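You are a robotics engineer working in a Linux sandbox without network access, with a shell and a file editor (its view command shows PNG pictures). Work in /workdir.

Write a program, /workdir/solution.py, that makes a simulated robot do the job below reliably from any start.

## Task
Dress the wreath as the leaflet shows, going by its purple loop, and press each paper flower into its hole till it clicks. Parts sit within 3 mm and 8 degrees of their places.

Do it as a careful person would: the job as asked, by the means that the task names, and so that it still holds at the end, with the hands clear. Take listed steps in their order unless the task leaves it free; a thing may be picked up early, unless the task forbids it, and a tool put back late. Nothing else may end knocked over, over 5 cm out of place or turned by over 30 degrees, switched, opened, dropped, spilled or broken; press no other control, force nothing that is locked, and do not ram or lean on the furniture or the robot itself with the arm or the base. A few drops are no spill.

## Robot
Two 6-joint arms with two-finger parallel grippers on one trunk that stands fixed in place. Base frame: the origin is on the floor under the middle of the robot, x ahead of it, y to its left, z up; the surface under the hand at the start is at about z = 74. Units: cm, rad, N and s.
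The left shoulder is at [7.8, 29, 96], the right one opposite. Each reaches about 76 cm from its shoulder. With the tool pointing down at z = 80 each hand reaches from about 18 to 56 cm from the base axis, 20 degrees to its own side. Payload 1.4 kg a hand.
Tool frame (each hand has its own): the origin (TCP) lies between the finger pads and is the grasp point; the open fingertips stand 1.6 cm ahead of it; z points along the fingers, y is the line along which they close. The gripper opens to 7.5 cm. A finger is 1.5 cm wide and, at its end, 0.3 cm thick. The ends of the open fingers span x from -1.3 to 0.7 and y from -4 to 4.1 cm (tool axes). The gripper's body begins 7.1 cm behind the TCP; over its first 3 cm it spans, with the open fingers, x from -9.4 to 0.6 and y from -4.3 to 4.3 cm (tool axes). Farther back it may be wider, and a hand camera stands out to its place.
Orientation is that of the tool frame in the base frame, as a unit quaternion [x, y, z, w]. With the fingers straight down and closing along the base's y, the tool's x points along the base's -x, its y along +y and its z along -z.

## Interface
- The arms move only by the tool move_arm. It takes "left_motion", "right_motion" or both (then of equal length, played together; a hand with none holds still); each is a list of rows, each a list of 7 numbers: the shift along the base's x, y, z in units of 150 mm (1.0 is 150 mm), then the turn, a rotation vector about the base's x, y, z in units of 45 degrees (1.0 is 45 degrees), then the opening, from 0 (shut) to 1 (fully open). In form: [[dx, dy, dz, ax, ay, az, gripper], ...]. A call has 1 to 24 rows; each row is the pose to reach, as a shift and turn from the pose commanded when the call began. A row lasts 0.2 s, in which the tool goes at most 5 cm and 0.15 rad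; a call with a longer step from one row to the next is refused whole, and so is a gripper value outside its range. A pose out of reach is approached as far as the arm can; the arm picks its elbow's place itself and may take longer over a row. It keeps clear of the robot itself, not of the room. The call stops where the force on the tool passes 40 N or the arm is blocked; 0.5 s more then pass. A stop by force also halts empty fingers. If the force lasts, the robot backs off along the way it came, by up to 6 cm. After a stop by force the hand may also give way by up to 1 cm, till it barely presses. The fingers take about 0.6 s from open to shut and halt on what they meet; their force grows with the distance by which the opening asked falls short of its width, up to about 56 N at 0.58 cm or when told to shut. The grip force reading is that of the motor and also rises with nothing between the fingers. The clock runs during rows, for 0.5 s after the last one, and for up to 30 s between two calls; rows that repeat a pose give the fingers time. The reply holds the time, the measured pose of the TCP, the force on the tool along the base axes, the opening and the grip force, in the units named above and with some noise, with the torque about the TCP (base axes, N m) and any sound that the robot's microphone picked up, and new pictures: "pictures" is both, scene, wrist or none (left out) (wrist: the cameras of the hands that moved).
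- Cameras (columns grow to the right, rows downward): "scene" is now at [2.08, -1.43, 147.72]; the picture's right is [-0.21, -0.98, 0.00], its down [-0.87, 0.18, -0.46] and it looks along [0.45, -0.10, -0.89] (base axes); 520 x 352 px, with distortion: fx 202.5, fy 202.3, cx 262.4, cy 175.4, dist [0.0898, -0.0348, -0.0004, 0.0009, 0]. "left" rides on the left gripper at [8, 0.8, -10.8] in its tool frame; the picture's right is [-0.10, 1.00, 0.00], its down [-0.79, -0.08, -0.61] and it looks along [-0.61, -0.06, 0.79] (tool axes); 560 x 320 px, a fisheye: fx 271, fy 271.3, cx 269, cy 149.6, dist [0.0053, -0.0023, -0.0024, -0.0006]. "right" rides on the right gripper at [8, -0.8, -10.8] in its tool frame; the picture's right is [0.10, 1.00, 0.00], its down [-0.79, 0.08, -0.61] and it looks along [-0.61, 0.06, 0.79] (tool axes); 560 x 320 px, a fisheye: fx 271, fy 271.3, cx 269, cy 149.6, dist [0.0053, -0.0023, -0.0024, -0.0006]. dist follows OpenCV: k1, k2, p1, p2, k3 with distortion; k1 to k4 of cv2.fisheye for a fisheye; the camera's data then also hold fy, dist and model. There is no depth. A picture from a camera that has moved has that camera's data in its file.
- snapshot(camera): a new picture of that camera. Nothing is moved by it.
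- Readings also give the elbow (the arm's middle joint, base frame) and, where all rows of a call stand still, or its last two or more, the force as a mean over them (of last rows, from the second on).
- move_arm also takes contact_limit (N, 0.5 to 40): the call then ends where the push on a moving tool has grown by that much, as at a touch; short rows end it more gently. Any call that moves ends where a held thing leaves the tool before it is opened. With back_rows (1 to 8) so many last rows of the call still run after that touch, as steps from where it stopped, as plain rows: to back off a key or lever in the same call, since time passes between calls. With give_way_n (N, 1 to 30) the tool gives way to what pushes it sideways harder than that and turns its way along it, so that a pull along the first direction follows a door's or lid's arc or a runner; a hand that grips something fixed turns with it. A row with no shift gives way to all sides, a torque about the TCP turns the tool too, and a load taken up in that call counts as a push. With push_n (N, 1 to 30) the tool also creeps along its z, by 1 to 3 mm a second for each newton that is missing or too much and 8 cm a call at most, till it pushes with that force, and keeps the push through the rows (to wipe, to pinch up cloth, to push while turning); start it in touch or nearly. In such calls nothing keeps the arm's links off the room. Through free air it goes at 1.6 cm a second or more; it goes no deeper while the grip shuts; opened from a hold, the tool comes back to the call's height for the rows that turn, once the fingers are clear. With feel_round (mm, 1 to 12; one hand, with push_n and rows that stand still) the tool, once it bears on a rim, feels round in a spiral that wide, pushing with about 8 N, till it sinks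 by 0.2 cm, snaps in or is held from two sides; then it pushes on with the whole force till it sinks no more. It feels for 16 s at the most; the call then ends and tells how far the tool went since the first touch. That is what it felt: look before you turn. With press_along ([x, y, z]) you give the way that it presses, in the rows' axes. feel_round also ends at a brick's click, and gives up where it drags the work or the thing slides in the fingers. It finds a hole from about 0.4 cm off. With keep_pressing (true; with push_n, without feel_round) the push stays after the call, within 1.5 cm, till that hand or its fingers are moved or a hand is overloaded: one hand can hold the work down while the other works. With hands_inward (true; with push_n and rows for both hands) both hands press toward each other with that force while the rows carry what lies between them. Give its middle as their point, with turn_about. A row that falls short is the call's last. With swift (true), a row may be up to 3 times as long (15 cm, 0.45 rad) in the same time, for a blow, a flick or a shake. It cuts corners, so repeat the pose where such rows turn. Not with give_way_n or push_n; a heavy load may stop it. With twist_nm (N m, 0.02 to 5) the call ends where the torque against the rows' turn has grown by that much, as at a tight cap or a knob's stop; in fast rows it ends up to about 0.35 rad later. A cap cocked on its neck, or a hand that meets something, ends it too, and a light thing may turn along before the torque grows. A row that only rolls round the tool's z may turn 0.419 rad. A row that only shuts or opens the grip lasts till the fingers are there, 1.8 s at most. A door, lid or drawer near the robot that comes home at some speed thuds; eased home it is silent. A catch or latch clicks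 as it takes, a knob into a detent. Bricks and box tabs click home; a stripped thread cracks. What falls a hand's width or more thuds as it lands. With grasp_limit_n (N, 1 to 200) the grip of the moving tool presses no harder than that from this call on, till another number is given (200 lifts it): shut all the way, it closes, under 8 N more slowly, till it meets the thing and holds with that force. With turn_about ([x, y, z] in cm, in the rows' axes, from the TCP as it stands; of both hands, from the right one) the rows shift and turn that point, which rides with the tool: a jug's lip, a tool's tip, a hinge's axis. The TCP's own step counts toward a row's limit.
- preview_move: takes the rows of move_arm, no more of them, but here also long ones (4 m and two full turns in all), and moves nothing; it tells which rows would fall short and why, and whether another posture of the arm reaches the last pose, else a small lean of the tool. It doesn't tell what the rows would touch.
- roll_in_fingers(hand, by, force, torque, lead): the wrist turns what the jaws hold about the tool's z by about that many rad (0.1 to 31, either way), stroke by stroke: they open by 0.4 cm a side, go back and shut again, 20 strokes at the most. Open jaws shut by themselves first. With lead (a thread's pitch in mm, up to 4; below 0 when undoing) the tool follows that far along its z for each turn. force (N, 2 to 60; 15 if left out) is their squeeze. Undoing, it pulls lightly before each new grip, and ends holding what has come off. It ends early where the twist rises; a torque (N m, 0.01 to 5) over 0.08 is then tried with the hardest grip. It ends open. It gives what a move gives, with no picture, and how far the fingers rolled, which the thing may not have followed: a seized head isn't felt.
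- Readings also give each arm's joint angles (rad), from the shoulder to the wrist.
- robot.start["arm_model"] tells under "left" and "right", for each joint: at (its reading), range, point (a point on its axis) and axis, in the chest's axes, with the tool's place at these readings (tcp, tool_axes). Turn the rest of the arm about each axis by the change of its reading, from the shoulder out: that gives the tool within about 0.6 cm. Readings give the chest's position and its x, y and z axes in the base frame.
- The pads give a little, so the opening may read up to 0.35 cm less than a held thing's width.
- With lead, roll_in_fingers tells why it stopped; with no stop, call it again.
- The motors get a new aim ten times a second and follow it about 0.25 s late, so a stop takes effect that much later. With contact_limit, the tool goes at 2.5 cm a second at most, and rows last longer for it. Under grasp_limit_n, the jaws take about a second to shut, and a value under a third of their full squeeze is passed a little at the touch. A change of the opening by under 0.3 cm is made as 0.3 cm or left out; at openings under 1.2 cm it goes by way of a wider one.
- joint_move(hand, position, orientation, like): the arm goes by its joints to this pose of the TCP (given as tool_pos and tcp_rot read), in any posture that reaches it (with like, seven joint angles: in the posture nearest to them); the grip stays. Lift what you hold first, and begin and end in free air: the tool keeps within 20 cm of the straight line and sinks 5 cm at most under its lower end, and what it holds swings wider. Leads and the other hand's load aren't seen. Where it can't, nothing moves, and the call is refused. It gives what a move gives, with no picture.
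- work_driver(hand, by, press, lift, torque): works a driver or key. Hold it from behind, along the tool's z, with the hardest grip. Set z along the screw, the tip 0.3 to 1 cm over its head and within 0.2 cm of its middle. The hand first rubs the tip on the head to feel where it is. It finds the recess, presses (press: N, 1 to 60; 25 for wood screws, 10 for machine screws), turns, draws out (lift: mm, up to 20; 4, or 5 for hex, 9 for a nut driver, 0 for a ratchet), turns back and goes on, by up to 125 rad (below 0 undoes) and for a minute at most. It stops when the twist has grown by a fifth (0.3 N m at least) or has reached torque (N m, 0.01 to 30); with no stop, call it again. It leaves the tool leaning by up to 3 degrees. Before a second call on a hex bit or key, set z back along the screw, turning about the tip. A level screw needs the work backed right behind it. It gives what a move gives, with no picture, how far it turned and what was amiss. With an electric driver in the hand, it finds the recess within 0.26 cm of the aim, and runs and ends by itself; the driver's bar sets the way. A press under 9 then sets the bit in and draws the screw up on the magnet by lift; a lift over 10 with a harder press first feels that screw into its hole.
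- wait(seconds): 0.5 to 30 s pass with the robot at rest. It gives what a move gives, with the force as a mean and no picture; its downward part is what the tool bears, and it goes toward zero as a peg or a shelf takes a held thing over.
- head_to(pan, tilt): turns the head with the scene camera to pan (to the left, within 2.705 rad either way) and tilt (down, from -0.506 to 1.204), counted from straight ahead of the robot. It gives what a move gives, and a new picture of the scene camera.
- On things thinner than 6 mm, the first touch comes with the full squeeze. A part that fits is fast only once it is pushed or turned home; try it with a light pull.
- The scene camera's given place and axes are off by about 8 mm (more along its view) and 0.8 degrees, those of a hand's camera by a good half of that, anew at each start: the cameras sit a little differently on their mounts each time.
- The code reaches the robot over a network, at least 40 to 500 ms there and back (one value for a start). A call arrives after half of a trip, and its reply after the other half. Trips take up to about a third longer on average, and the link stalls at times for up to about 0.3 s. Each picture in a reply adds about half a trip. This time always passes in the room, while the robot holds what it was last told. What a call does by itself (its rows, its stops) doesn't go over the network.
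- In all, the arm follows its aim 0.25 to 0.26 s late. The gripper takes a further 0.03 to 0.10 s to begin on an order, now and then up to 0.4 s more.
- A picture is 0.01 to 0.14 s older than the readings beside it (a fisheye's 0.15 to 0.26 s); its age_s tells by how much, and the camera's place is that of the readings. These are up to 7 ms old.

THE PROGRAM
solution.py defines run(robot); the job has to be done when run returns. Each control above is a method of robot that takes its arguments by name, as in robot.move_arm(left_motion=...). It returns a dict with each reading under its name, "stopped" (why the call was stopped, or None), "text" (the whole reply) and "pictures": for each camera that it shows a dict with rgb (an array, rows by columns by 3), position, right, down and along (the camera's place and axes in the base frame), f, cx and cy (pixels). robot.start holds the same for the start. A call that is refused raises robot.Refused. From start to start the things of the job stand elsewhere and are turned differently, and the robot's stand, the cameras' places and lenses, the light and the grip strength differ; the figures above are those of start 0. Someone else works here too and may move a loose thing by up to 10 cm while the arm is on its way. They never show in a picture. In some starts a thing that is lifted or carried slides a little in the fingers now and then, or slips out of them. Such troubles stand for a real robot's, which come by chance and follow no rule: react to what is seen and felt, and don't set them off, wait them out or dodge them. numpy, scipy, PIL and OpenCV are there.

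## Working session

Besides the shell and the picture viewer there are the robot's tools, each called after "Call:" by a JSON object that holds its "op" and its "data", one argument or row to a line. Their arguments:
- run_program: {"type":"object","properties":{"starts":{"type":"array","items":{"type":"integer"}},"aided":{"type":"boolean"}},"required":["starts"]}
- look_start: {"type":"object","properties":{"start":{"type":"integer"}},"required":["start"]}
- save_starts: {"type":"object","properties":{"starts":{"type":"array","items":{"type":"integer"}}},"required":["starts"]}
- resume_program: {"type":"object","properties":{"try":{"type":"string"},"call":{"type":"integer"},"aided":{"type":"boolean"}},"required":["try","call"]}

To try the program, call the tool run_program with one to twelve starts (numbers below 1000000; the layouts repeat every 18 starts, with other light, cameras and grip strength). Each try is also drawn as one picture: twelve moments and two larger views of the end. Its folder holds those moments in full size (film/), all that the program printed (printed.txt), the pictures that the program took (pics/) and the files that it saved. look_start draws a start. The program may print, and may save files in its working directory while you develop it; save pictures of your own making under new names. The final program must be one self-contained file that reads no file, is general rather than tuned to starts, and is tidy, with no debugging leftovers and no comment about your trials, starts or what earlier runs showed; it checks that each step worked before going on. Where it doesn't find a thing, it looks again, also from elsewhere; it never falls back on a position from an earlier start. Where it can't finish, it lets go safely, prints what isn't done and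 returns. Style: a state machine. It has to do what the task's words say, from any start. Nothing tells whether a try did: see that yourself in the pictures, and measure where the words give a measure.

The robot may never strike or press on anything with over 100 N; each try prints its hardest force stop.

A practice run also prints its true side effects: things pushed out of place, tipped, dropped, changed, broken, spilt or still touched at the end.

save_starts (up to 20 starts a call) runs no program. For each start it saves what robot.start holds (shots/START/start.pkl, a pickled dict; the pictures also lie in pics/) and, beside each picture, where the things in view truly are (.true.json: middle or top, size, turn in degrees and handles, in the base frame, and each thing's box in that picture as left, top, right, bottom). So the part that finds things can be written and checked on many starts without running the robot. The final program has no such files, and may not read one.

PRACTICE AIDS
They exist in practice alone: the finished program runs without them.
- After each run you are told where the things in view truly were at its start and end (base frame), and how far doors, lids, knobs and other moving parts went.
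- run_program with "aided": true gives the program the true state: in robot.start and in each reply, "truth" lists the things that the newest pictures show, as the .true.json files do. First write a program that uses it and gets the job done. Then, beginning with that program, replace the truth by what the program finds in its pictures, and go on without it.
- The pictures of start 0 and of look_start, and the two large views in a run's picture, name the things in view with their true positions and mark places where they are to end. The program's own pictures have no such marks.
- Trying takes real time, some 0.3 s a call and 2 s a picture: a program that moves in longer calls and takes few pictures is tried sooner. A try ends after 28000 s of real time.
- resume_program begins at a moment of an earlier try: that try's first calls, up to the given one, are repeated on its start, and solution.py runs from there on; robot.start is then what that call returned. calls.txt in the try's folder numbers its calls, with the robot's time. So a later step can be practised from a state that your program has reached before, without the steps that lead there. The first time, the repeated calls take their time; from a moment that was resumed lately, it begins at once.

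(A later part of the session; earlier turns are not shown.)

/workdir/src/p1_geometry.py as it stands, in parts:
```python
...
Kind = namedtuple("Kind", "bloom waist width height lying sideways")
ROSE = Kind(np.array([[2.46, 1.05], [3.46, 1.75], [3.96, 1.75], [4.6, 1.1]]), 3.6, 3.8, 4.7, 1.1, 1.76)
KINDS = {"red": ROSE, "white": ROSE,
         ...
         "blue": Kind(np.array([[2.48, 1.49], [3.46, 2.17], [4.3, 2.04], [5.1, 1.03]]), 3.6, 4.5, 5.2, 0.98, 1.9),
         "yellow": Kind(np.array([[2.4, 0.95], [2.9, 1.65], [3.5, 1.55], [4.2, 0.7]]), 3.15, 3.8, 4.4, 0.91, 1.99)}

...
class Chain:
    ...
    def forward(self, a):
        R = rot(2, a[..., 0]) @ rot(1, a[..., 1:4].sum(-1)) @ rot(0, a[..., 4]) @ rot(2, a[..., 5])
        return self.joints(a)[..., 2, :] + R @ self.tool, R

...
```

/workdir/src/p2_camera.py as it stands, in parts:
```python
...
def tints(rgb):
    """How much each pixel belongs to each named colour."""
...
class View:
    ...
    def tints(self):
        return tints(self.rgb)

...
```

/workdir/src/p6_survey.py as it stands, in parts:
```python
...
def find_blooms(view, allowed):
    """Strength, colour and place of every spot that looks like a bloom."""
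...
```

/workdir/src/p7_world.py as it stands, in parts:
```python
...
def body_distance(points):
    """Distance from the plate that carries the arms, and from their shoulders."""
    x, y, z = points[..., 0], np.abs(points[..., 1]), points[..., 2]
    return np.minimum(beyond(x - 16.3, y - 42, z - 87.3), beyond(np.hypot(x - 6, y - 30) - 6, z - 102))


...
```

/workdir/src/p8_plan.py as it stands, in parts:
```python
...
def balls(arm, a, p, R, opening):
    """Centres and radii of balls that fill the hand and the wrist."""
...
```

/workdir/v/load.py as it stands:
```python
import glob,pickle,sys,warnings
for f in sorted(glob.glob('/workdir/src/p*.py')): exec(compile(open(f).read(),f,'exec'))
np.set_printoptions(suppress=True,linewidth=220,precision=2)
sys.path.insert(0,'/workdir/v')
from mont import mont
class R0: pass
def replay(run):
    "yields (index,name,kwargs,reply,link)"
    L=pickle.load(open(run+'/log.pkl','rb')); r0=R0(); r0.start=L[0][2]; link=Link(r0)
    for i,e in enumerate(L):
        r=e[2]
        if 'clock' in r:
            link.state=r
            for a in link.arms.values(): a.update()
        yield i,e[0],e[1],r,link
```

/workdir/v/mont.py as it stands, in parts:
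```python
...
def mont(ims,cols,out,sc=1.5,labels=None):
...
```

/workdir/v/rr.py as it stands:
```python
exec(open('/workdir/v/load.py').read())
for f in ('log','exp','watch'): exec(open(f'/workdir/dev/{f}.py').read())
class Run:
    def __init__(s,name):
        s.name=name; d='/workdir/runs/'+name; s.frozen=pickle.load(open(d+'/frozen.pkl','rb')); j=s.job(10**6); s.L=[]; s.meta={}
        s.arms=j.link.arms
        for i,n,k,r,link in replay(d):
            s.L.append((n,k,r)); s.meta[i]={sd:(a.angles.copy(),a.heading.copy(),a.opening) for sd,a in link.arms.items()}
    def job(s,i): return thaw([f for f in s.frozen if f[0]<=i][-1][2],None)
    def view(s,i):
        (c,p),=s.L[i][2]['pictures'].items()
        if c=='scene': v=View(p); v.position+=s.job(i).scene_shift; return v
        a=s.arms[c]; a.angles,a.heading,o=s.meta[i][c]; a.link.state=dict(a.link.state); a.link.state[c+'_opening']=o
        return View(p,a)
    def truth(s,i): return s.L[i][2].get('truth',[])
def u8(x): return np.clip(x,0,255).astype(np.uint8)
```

```bash
cd /workdir; python3 - <<'E'
import re
s=open('src/p1_geometry.py').read()
s=s.replace("np.array([[2.46, 1.05], [3.46, 1.75], [3.96, 1.75], [4.6, 1.1]])","np.array([[2.24, 0.94], [3.33, 1.72], [3.92, 1.75], [4.53, 0.72]])")
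s=s.replace("np.array([[2.4, 0.95], [2.9, 1.65], [3.5, 1.55], [4.2, 0.7]])","np.array([[2.32, 1.57], [2.5, 1.72], [3.35, 1.46], [4.15, 0.76]])")
open('src/p1_geometry.py','w').write(s)
E
time python3 v/f1.py 013_start0 013_start3 013_start7 013_start13
```

```text
_start0 [46, 48, 51] red    63 -> 64 err [-0.66 -0.12  0.32] q 1.02 slip [ 0.13  0.   -0.01]
_start0 [139, 141, 144] yellow 0 -> 2 err [0.15 0.45 0.54] q 0.93 slip [-0.03  0.01  0.05]
_start0 [155, 157, 159] yellow 0 -> 5 err [0.11 0.35 0.54] q 0.93 slip [-0.04 -0.03  0.03]
_start0 [164, 166, 168] blue   0 -> 6 err [-0.39 -0.43  0.01] q 1.02 slip [-0.02 -0.02 -0.01]
_start0 [216, 218, 220] red    102 -> 99 err [-0.2  -0.61 -0.27] q 0.97 slip [ 0.12 -0.14  0.02]
_start0 [230, 232, 234] red    103 -> 101 err [-0.26 -0.6  -0.22] q 0.97 slip [ 0.15 -0.11  0.03]
_start3 [46, 48, 50] pink   0 -> 6 err [-0.04 -0.22  0.13] q 0.99 slip [-0.   -0.03 -0.04]
_start3 [140, 142, 144] red    63 -> 57 err [-0.3   0.04  0.04] q 1.03 slip [ 0.07 -0.    0.02]
_start3 [184, 186, 188] white  63 -> 59 err [-0.27 -0.39 -0.03] q 1.03 slip [ 0.07 -0.1   0.  ]
_start7 [46, 48, 50] red    63 -> 63 err [-0.31  0.3   0.43] q 1.01 slip [ 0.03 -0.02 -0.  ]
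_start7 [154, 156] yellow 4 -> 9 err [ 0.14 -0.05 -0.05] q 0.94 slip [-0.04  0.1   0.01]
_start7 [160, 162, 164] yellow 4 -> 6 err [-0.   -0.09  0.15] q 0.93 slip [-0.01  0.02  0.01]
_start7 [173, 175, 177] yellow 114 -> 111 err [ 0.06 -0.05 -0.01] q 0.94 slip [ 0.04 -0.03  0.04]
_start7 [190, 192, 194] yellow 52 -> 50 err [-0.05 -0.14  0.33] q 0.97 slip [-0.05  0.   -0.  ]
_start7 [198, 200, 202] yellow 52 -> 46 err [-0.03 -0.3   0.01] q 0.96 slip [-0.04  0.14 -0.01]
start13 [50, 52, 54] yellow 114 -> 111 err [-0.24 -0.18 -0.04] q 1.01 slip [-0.01  0.01 -0.  ]
start13 [68, 70, 72] yellow 52 -> 56 err [-0.19 -0.2   0.08] q 0.96 slip [ 0.03  0.04 -0.  ]
start13 [159, 161, 163] red    63 -> 61 err [-0.29 -0.23  0.03] q 1.03 slip [-0.    0.01 -0.  ]
start13 [263, 265, 267] yellow 0 -> 5 err [-0.18 -0.27 -0.18] q 0.95 slip [-0.01 -0.04 -0.01]
real	0m28.139s
user	0m29.993s
sys	0m1.687s
```

```bash
cd /workdir; grep -n "!!\|ghost\|BAD" runs/013_start{0,7,13}/notes.txt | cut -c1-250 | head -30; grep -n "" runs/013_start13/notes.txt | sed -n 8,42p | cut -c1-200
```

```text
runs/013_start0/notes.txt:9:44:    ghost white [ 50.8 -11.5  76.8] ? tries 0
runs/013_start0/notes.txt:80:136:    ghost white [ 51.  -11.5  76.8] ? tries 0
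runs/013_start0/notes.txt:91:146:    !! move_arm  ["right hand out of reach, approached as far as the arm can: row 7 (row 7: the arm would meet the robot's body; short by 0.3 cm and 0.0 rad)"]
runs/013_start0/notes.txt:94:152:    ghost white [ 51.  -11.2  76.8] ? tries 0
runs/013_start0/notes.txt:106:162:    ghost white [ 51.  -11.2  76.8] ? tries 0
runs/013_start0/notes.txt:132:193:    !! move_arm  ['heard: snap']
runs/013_start0/notes.txt:135:198:    ghost white [ 50.8 -11.5  76.8] ? tries 0
runs/013_start0/notes.txt:140:203:    ghost white [ 50.8 -11.5  76.8] ? tries 0
runs/013_start0/notes.txt:148:214:    ghost white [38.8 18.8 76.8] ? tries 0
runs/013_start0/notes.txt:162:228:    ghost white [38.8 18.8 76.8] ? tries 0
runs/013_start0/notes.txt:180:245:    ghost white [38.8 18.8 76.8] ? tries 0
runs/013_start7/notes.txt:68:124:    !! move_arm stopped in row 6 (right hand): the held thing left the tool; the commanded pose is now the measured one ['stopped in row 6 (right hand): the held thing left the tool; the commanded pose is now the meas
runs/013_start7/notes.txt:71:129:    !! move_arm stopped in row 5 (right hand): the arm was blocked; the commanded pose is now the measured one ['stops so far: 1', 'stopped in row 5 (right hand): the arm was blocked; the commanded pose is now the mea
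runs/013_start7/notes.txt:72:130:    !! joint_move  ['stops so far: 1']
runs/013_start7/notes.txt:73:131:    !! move_arm  ['stops so far: 1']
runs/013_start7/notes.txt:74:132:    !! move_arm  ['stops so far: 1']
runs/013_start7/notes.txt:75:133:    !! move_arm  ['stops so far: 1']
runs/013_start7/notes.txt:76:134:    !! move_arm  ['stops so far: 1']
runs/013_start7/notes.txt:77:135:    !! move_arm  ['stops so far: 1']
runs/013_start7/notes.txt:78:136:    !! move_arm stopped in row 5 (right hand): the arm was blocked; the commanded pose is now the measured one ['stops so far: 2', 'stopped in row 5 (right hand): the arm was blocked; the commanded pose is now the mea
runs/013_start7/notes.txt:79:137:    !! joint_move  ['stops so far: 2']
runs/013_start7/notes.txt:80:138:    !! move_arm  ['stops so far: 2']
runs/013_start7/notes.txt:81:139:    !! move_arm  ['stops so far: 2']
runs/013_start7/notes.txt:82:140:    !! move_arm  ['stops so far: 2']
runs/013_start7/notes.txt:83:141:    !! move_arm  ['stops so far: 2']
runs/013_start7/notes.txt:84:142:    !! move_arm  ['stops so far: 2']
runs/013_start7/notes.txt:85:143:    !! move_arm stopped in row 5 (right hand): the arm was blocked; the commanded pose is now the measured one ['stops so far: 3', 'stopped in row 5 (right hand): the arm was blocked; the commanded pose is now the mea
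runs/013_start7/notes.txt:86:144:    !! joint_move  ['stops so far: 3']
runs/013_start7/notes.txt:87:145:    !! move_arm  ['stops so far: 3']
runs/013_start7/notes.txt:88:146:    !! move_arm  ['stops so far: 3']
8:44:    seated 0 missing 1 ring [38.72  7.19 -0.01] boards [ 37.66 -21.48   0.02  33.61  32.53  -0.15]
9:44: SWEEP clock 84.1 left  hole None cpu 7
10:47: SURVEY clock 94.8 right  hole None cpu 7
11:48:    seated 0 missing 0 ring [38.71  7.2  -0.01] boards [ 37.66 -21.46   0.02  33.63  32.53  -0.15]
12:48: INSPECT clock 94.8 left yellow [25.2 19.2 76.8] ? tries 0 hole None cpu 8
13:52:    fit t 116 [24.85 19.22 75.63] shifts [0.7 0.2] like 0.99
14:52:    locate True 2 yellow [24.8 19.3 75.8] t114 az62 tries 0.25 centre [24.4 18.6 76.2] truth chrys [24.8, 18.9, 76.1] t114
15:52: PLAN clock 105.2 left yellow [24.8 19.3 75.8] t114 az62 tries 0.25 hole None cpu 11
16:52:    grasp left cost 8.04 head/lean/side [-114, 35, 0] [5.02 0.24 0.69] slant -79 skew 3 gap 0.23 1
17:52:    grasp right cost 10.51 head/lean/side [71, 10, -4] [ 5.09 -0.13  0.73] slant 125 skew -6 gap 0.18 13
18:52: TAKE clock 105.2 left yellow [24.8 19.3 75.8] t114 az62 tries 0.25 hole None cpu 12
19:54:    fit t 107 [24.88 19.31 75.79] shifts [0.96 0.45 0.07] like 0.98
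20:54:    locate True 3 yellow [24.9 19.4 75.9] t114 az62 tries 0.25 centre [24.5 18.7 76.3] truth chrys [24.8, 18.9, 76.1] t114
21:54:    grasp left cost 8.06 head/lean/side [-114, 37, -3] [4.96 0.23 0.66] slant -77 skew 6 gap 0.21 1
22:58: CARRY clock 123.2 left yellow [24.9 19.4 75.9] t114 az62 tries 0.25 hole None cpu 14
23:59:    peg moved [0.15 0.2  0.16] clarity 0.65
24:59:    hold waist [-0.09  0.    0.73] slant -78 skew 6 tip [-3.15 -0.32  1.4 ] -> waist [0.14 0.   1.02] slant -78 skew 2 tip [-2.94 -0.1   1.68] o 3.56 tilt 114 [24.4 18.8 83.1] truth chrys [24.6,
25:59: LAY_DOWN clock 123.2 left yellow [24.9 19.4 75.9] t114 az62 tries 0.25 hole 0 cpu 14
26:59:    lay 1.15 [29.42 30.66 77.94] tilt 60 az -67
27:64: SURVEY clock 143.5 left yellow [29.4 30.7 77.9] t59 az-67 tries 0.5 hole 0 cpu 18
28:66:    seated 0 missing 0 ring [38.67  7.2  -0.01] boards [ 33.62  32.54  -0.15  37.64 -21.44   0.02]
29:66: PLAN clock 146.4 left yellow [29.4 30.7 77.9] t59 az-67 tries 0.5 hole 0 cpu 19
30:66:    grasp left cost 0.87 head/lean/side [-68, -27, 0] [ 7.19 -0.01  0.71] slant 32 skew 0 gap 0.7 1
31:66:    grasp right cost 2.49 head/lean/side [-50, -23, 19] [ 4.72 -0.1   0.93] slant 32 skew -5 gap 0.17 14
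32:66: INSPECT clock 146.4 left yellow [29.4 30.7 77.9] t59 az-67 tries 0.5 hole 0 cpu 20
33:70:    fit t 51 [29.11 31.04 78.06] shifts [0.45 0.74] like 0.93
34:70:    locate True 2 yellow [29.3 31.4 77.7] t59 az-85 tries 0.75 centre [29.2 32.2 77.2] truth chrys [29.3, 31.8, 77.6] t52
35:70: PLAN clock 155.7 left yellow [29.3 31.4 77.7] t59 az-85 tries 0.75 hole 0 cpu 22
36:70:    grasp left cost 1.01 head/lean/side [-85, -27, 0] [ 7.19 -0.03  0.75] slant 32 skew 0 gap 0.6 14
37:70:    grasp right cost 4.29 head/lean/side [-49, -15, 22] [ 4.58 -0.09  1.18] slant 31 skew -16 gap 0.14 14
38:70: TAKE clock 155.7 left yellow [29.3 31.4 77.7] t59 az-85 tries 0.75 hole 0 cpu 23
39:72:    fit t 47 [29.14 31.06 78.  ] shifts [0.61 0.7  0.44] like 0.94
40:72:    locate True 3 yellow [29.2 31.  77.7] t59 az-84 tries 0.75 centre [29.1 31.9 77.2] truth chrys [29.3, 31.8, 77.6] t52
41:72:    grasp left cost 1.02 head/lean/side [-84, -27, 0] [ 7.2  -0.04  0.73] slant 32 skew 1 gap 0.57 14
42:76: CARRY clock 174.6 left yellow [29.2 31.  77.7] t59 az-84 tries 0.75 hole 0 cpu 24
```

```bash
cd /workdir; cat > /tmp/g.py <<'E'
exec(open('/workdir/v/rr.py').read())
r=Run('013_start0'); ims=[]
for i,(n,k,rep) in enumerate(r.L):
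    if n=='snapshot' and k['camera']=='scene' and i>43:
        v=r.view(i); j=r.job(i); B=[b for b in find_blooms(v,j.world.allowed) if b[1]=='white']
        print(i,[(round(float(b[0]),2),b[2][:2].tolist()) for b in B])
        if len(ims)<1: ims.append(u8(v.rgb[...,::-1])); ims.append(u8(np.dstack([v.tints['white']]*3)*255))
print([(t['name'],t['centre']) for t in r.truth(44) if 'rose' in t['name']])
mont(ims,1,'/workdir/v/a.png',2,['','']) 
E
python3 /tmp/g.py
```

```text
44 [(0.35, [38.25, 28.0]), (0.28, [49.25, -54.75]), (0.19, [51.0, -11.5])]
136 [(0.35, [38.25, 28.0]), (0.28, [49.25, -54.75]), (0.18, [51.0, -11.5])]
152 [(0.35, [38.25, 28.0]), (0.28, [49.25, -54.75]), (0.18, [51.0, -11.25])]
162 [(0.35, [38.25, 28.0]), (0.28, [49.25, -54.75]), (0.18, [51.0, -11.25])]
198 [(0.35, [38.25, 28.0]), (0.31, [49.25, -54.75]), (0.18, [50.75, -11.5])]
203 [(0.35, [38.25, 28.0]), (0.31, [49.25, -54.75]), (0.18, [50.75, -11.5])]
209 [(0.35, [38.25, 28.0]), (0.31, [49.25, -54.75]), (0.19, [50.75, -11.5])]
214 [(0.35, [38.25, 28.0]), (0.31, [49.25, -54.75]), (0.18, [50.75, -11.5])]
228 [(0.36, [38.25, 28.0]), (0.31, [49.25, -54.75]), (0.18, [50.75, -11.5])]
245 [(0.36, [38.25, 28.0]), (0.31, [49.25, -54.75]), (0.18, [51.0, -11.25])]
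[('rose head', [49.1, -53.8, 75.2]), ('rose head', [23.9, -55.2, 75.2]), ('rose head', [39.2, 27.6, 75.2]), ('rose head', [33.3, 19.7, 77.1]), ('rose head', [19.3, -43.3, 75.2]), ('rose head', [22.4, 22.1, 76.2])]
```

View /workdir/v/a.png

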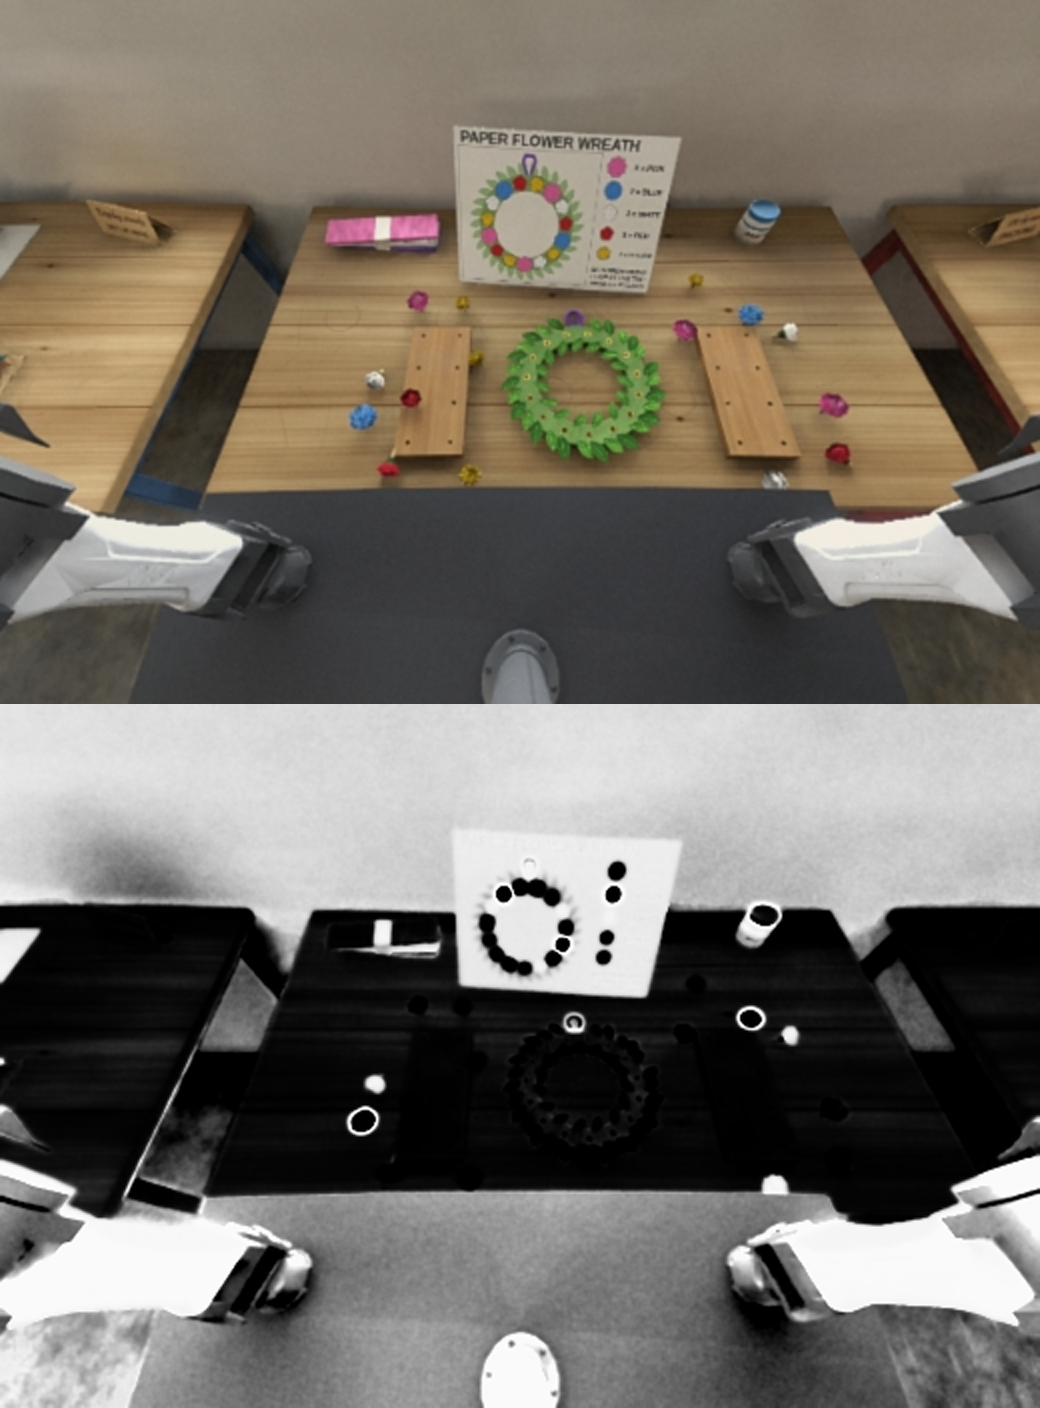

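```bash
cd /workdir; cat > /tmp/g.py <<'E'
exec(open('/workdir/v/rr.py').read())
r=Run('013_start0')
for l in open('runs/013_start0/notes.txt'):
    if l.split(':')[0] in ('144','146','148'): print(l[:200].rstrip())
a=r.arms['right']; ang,h,o=r.meta[146]['right']
for ang in (r.meta[145]['right'][0],ang):
    c,rad=balls(a,ang,*a.chain.forward(ang),o); g=body_distance(c)-rad; i=g.argsort()[:4]; print(o,i,g[i],c[i].round(1).tolist(),np.degrees(ang))
E
python3 /tmp/g.py; grep -n "" runs/013_start7/notes.txt | sed -n 20,70p | cut -c1-170 | grep -v "land\|probe\|eyelets"
```

```text
144:    fit t 9 [20.19  8.87 77.34] shifts [1.13 0.94 1.03] like 0.92
144:    locate True 3 yellow [19.6  8.9 77. ] t0 az0 tries 0.25 centre [19.6  8.9 76.1] truth chrys [20.1, 8.4, 76.2] t0
144:    grasp right cost 2.7 head/lean/side [166, 38, 5] [5.82 0.07 0.71] slant 38 skew 5 gap 1.01 2
146:    !! move_arm  ["right hand out of reach, approached as far as the arm can: row 7 (row 7: the arm would meet the robot's body; short by 0.3 cm and 0.0 rad)"]
5.72 [6 9 3 1] [3.11 3.38 3.39 3.39] [[20.0, 5.3, 86.9], [20.0, 5.3, 89.1], [20.0, 5.3, 84.9], [19.9, 5.3, 83.2]] [  58.12   50.48   54.81   93.76  -36.77 -111.09]
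5.72 [12  9  6  3] [1.09 1.3  1.46 1.75] [[18.3, 5.9, 87.4], [18.4, 5.7, 84.3], [18.3, 5.7, 82.1], [18.4, 5.7, 80.1]] [  60.24   52.88   61.75   82.76  -37.4  -108.51]
20:50:    grasp right cost 1.32 head/lean/side [2, -25, 7] [ 6.76 -0.03  0.8 ] slant 38 skew 5 gap 0.36 14
21:54: CARRY clock 129.1 right red [29.5  2.9 75.7] t63 az5 tries 0.25 hole None cpu 11
22:55:    peg moved [ 0.04 -0.17  0.01] clarity 0.31
23:55:    hold waist [-0.07  0.    1.19] slant 38 skew 5 tip [ 2.13 -0.31  4.02] -> waist [ 0.07 -0.02  1.3 ] slant 38 skew 18 tip [ 2.16 -1.16  4.  ] o 3.5 tilt 63 [28.4
24:55: APPROACH clock 129.1 right red [29.5  2.9 75.7] t63 az5 tries 0.25 hole 3 cpu 12
25:57:    peg moved [0.13 0.   0.05] clarity 0.48
26:57:    hold waist [ 0.07 -0.02  1.3 ] slant 38 skew 18 tip [ 2.16 -1.16  4.  ] -> waist [ 0.15 -0.    1.37] slant 38 skew 21 tip [ 2.22 -1.28  4.03] o 3.5 tilt 2 [ 48.
27:57: THREAD clock 135.9 right red [29.5  2.9 75.7] t63 az5 tries 0.25 hole 3 cpu 13
29:59:    peg moved [-0.11  0.02 -0.04] clarity 0.7
33:71:    stroke stop-aim [-0.13 -0.04 -0.35] tilt 1 F [-2.6, 0.9, 4.4]
35:75:    peg moved [ 0.1  -0.03  0.04] clarity 0.71
39:78:    stroke stop-aim [-0.23  0.   -0.51] tilt 2 F [-4.1, 1.1, 2.9]
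40:80:    peg shows True tip z -0.57 truth rose  [48.1, -28.9, 78.2] t10 rest z 78.25
42:83:    peg moved [ 0.05 -0.02  0.02] clarity 0.65
46:90:    stroke stop-aim [-0.26  0.   -0.58] tilt 2 F [-3.8, -0.2, 3.7]
47:92:    peg shows True tip z -0.72 truth rose  [48.2, -28.9, 78.1] t17 rest z 78.25
49:95:    peg moved [-0.28 -0.1  -0.12] clarity 0.55
53:100:    stroke stop-aim [-0.24  0.04 -0.51] tilt 2 F [-4.5, 0.7, 4.6]
54:102:    peg shows True tip z -0.61 truth rose  [48.2, -28.8, 78.0] t25 rest z 78.25
56:105:    peg moved [-0.05 -0.18 -0.03] clarity 0.52
60:110:    stroke stop-aim [-0.33 -0.01 -0.67] tilt 3 F [-4.0, -0.1, 4.0]
61:112:    peg shows True tip z -0.86 truth rose  [47.8, -28.8, 77.9] t32 rest z 78.25
63:115:    peg moved [-0.08 -0.12 -0.04] clarity 0.52
67:123:    stroke stop-aim [-0.25  0.05 -0.5 ] tilt 2 F [-3.3, 0.1, 2.3]
68:124:    !! move_arm stopped in row 6 (right hand): the held thing left the tool; the commanded pose is now the measured one ['stopped in row 6 (right hand): the held t
69:126:    peg shows False tip z -1.31 truth rose  [46.9, -28.7, 77.1] t63 rest z 78.25
70:126: PRESS clock 260.0 right red [29.5  2.9 75.7] t63 az5 tries 0.25 hole 3 cpu 15
```

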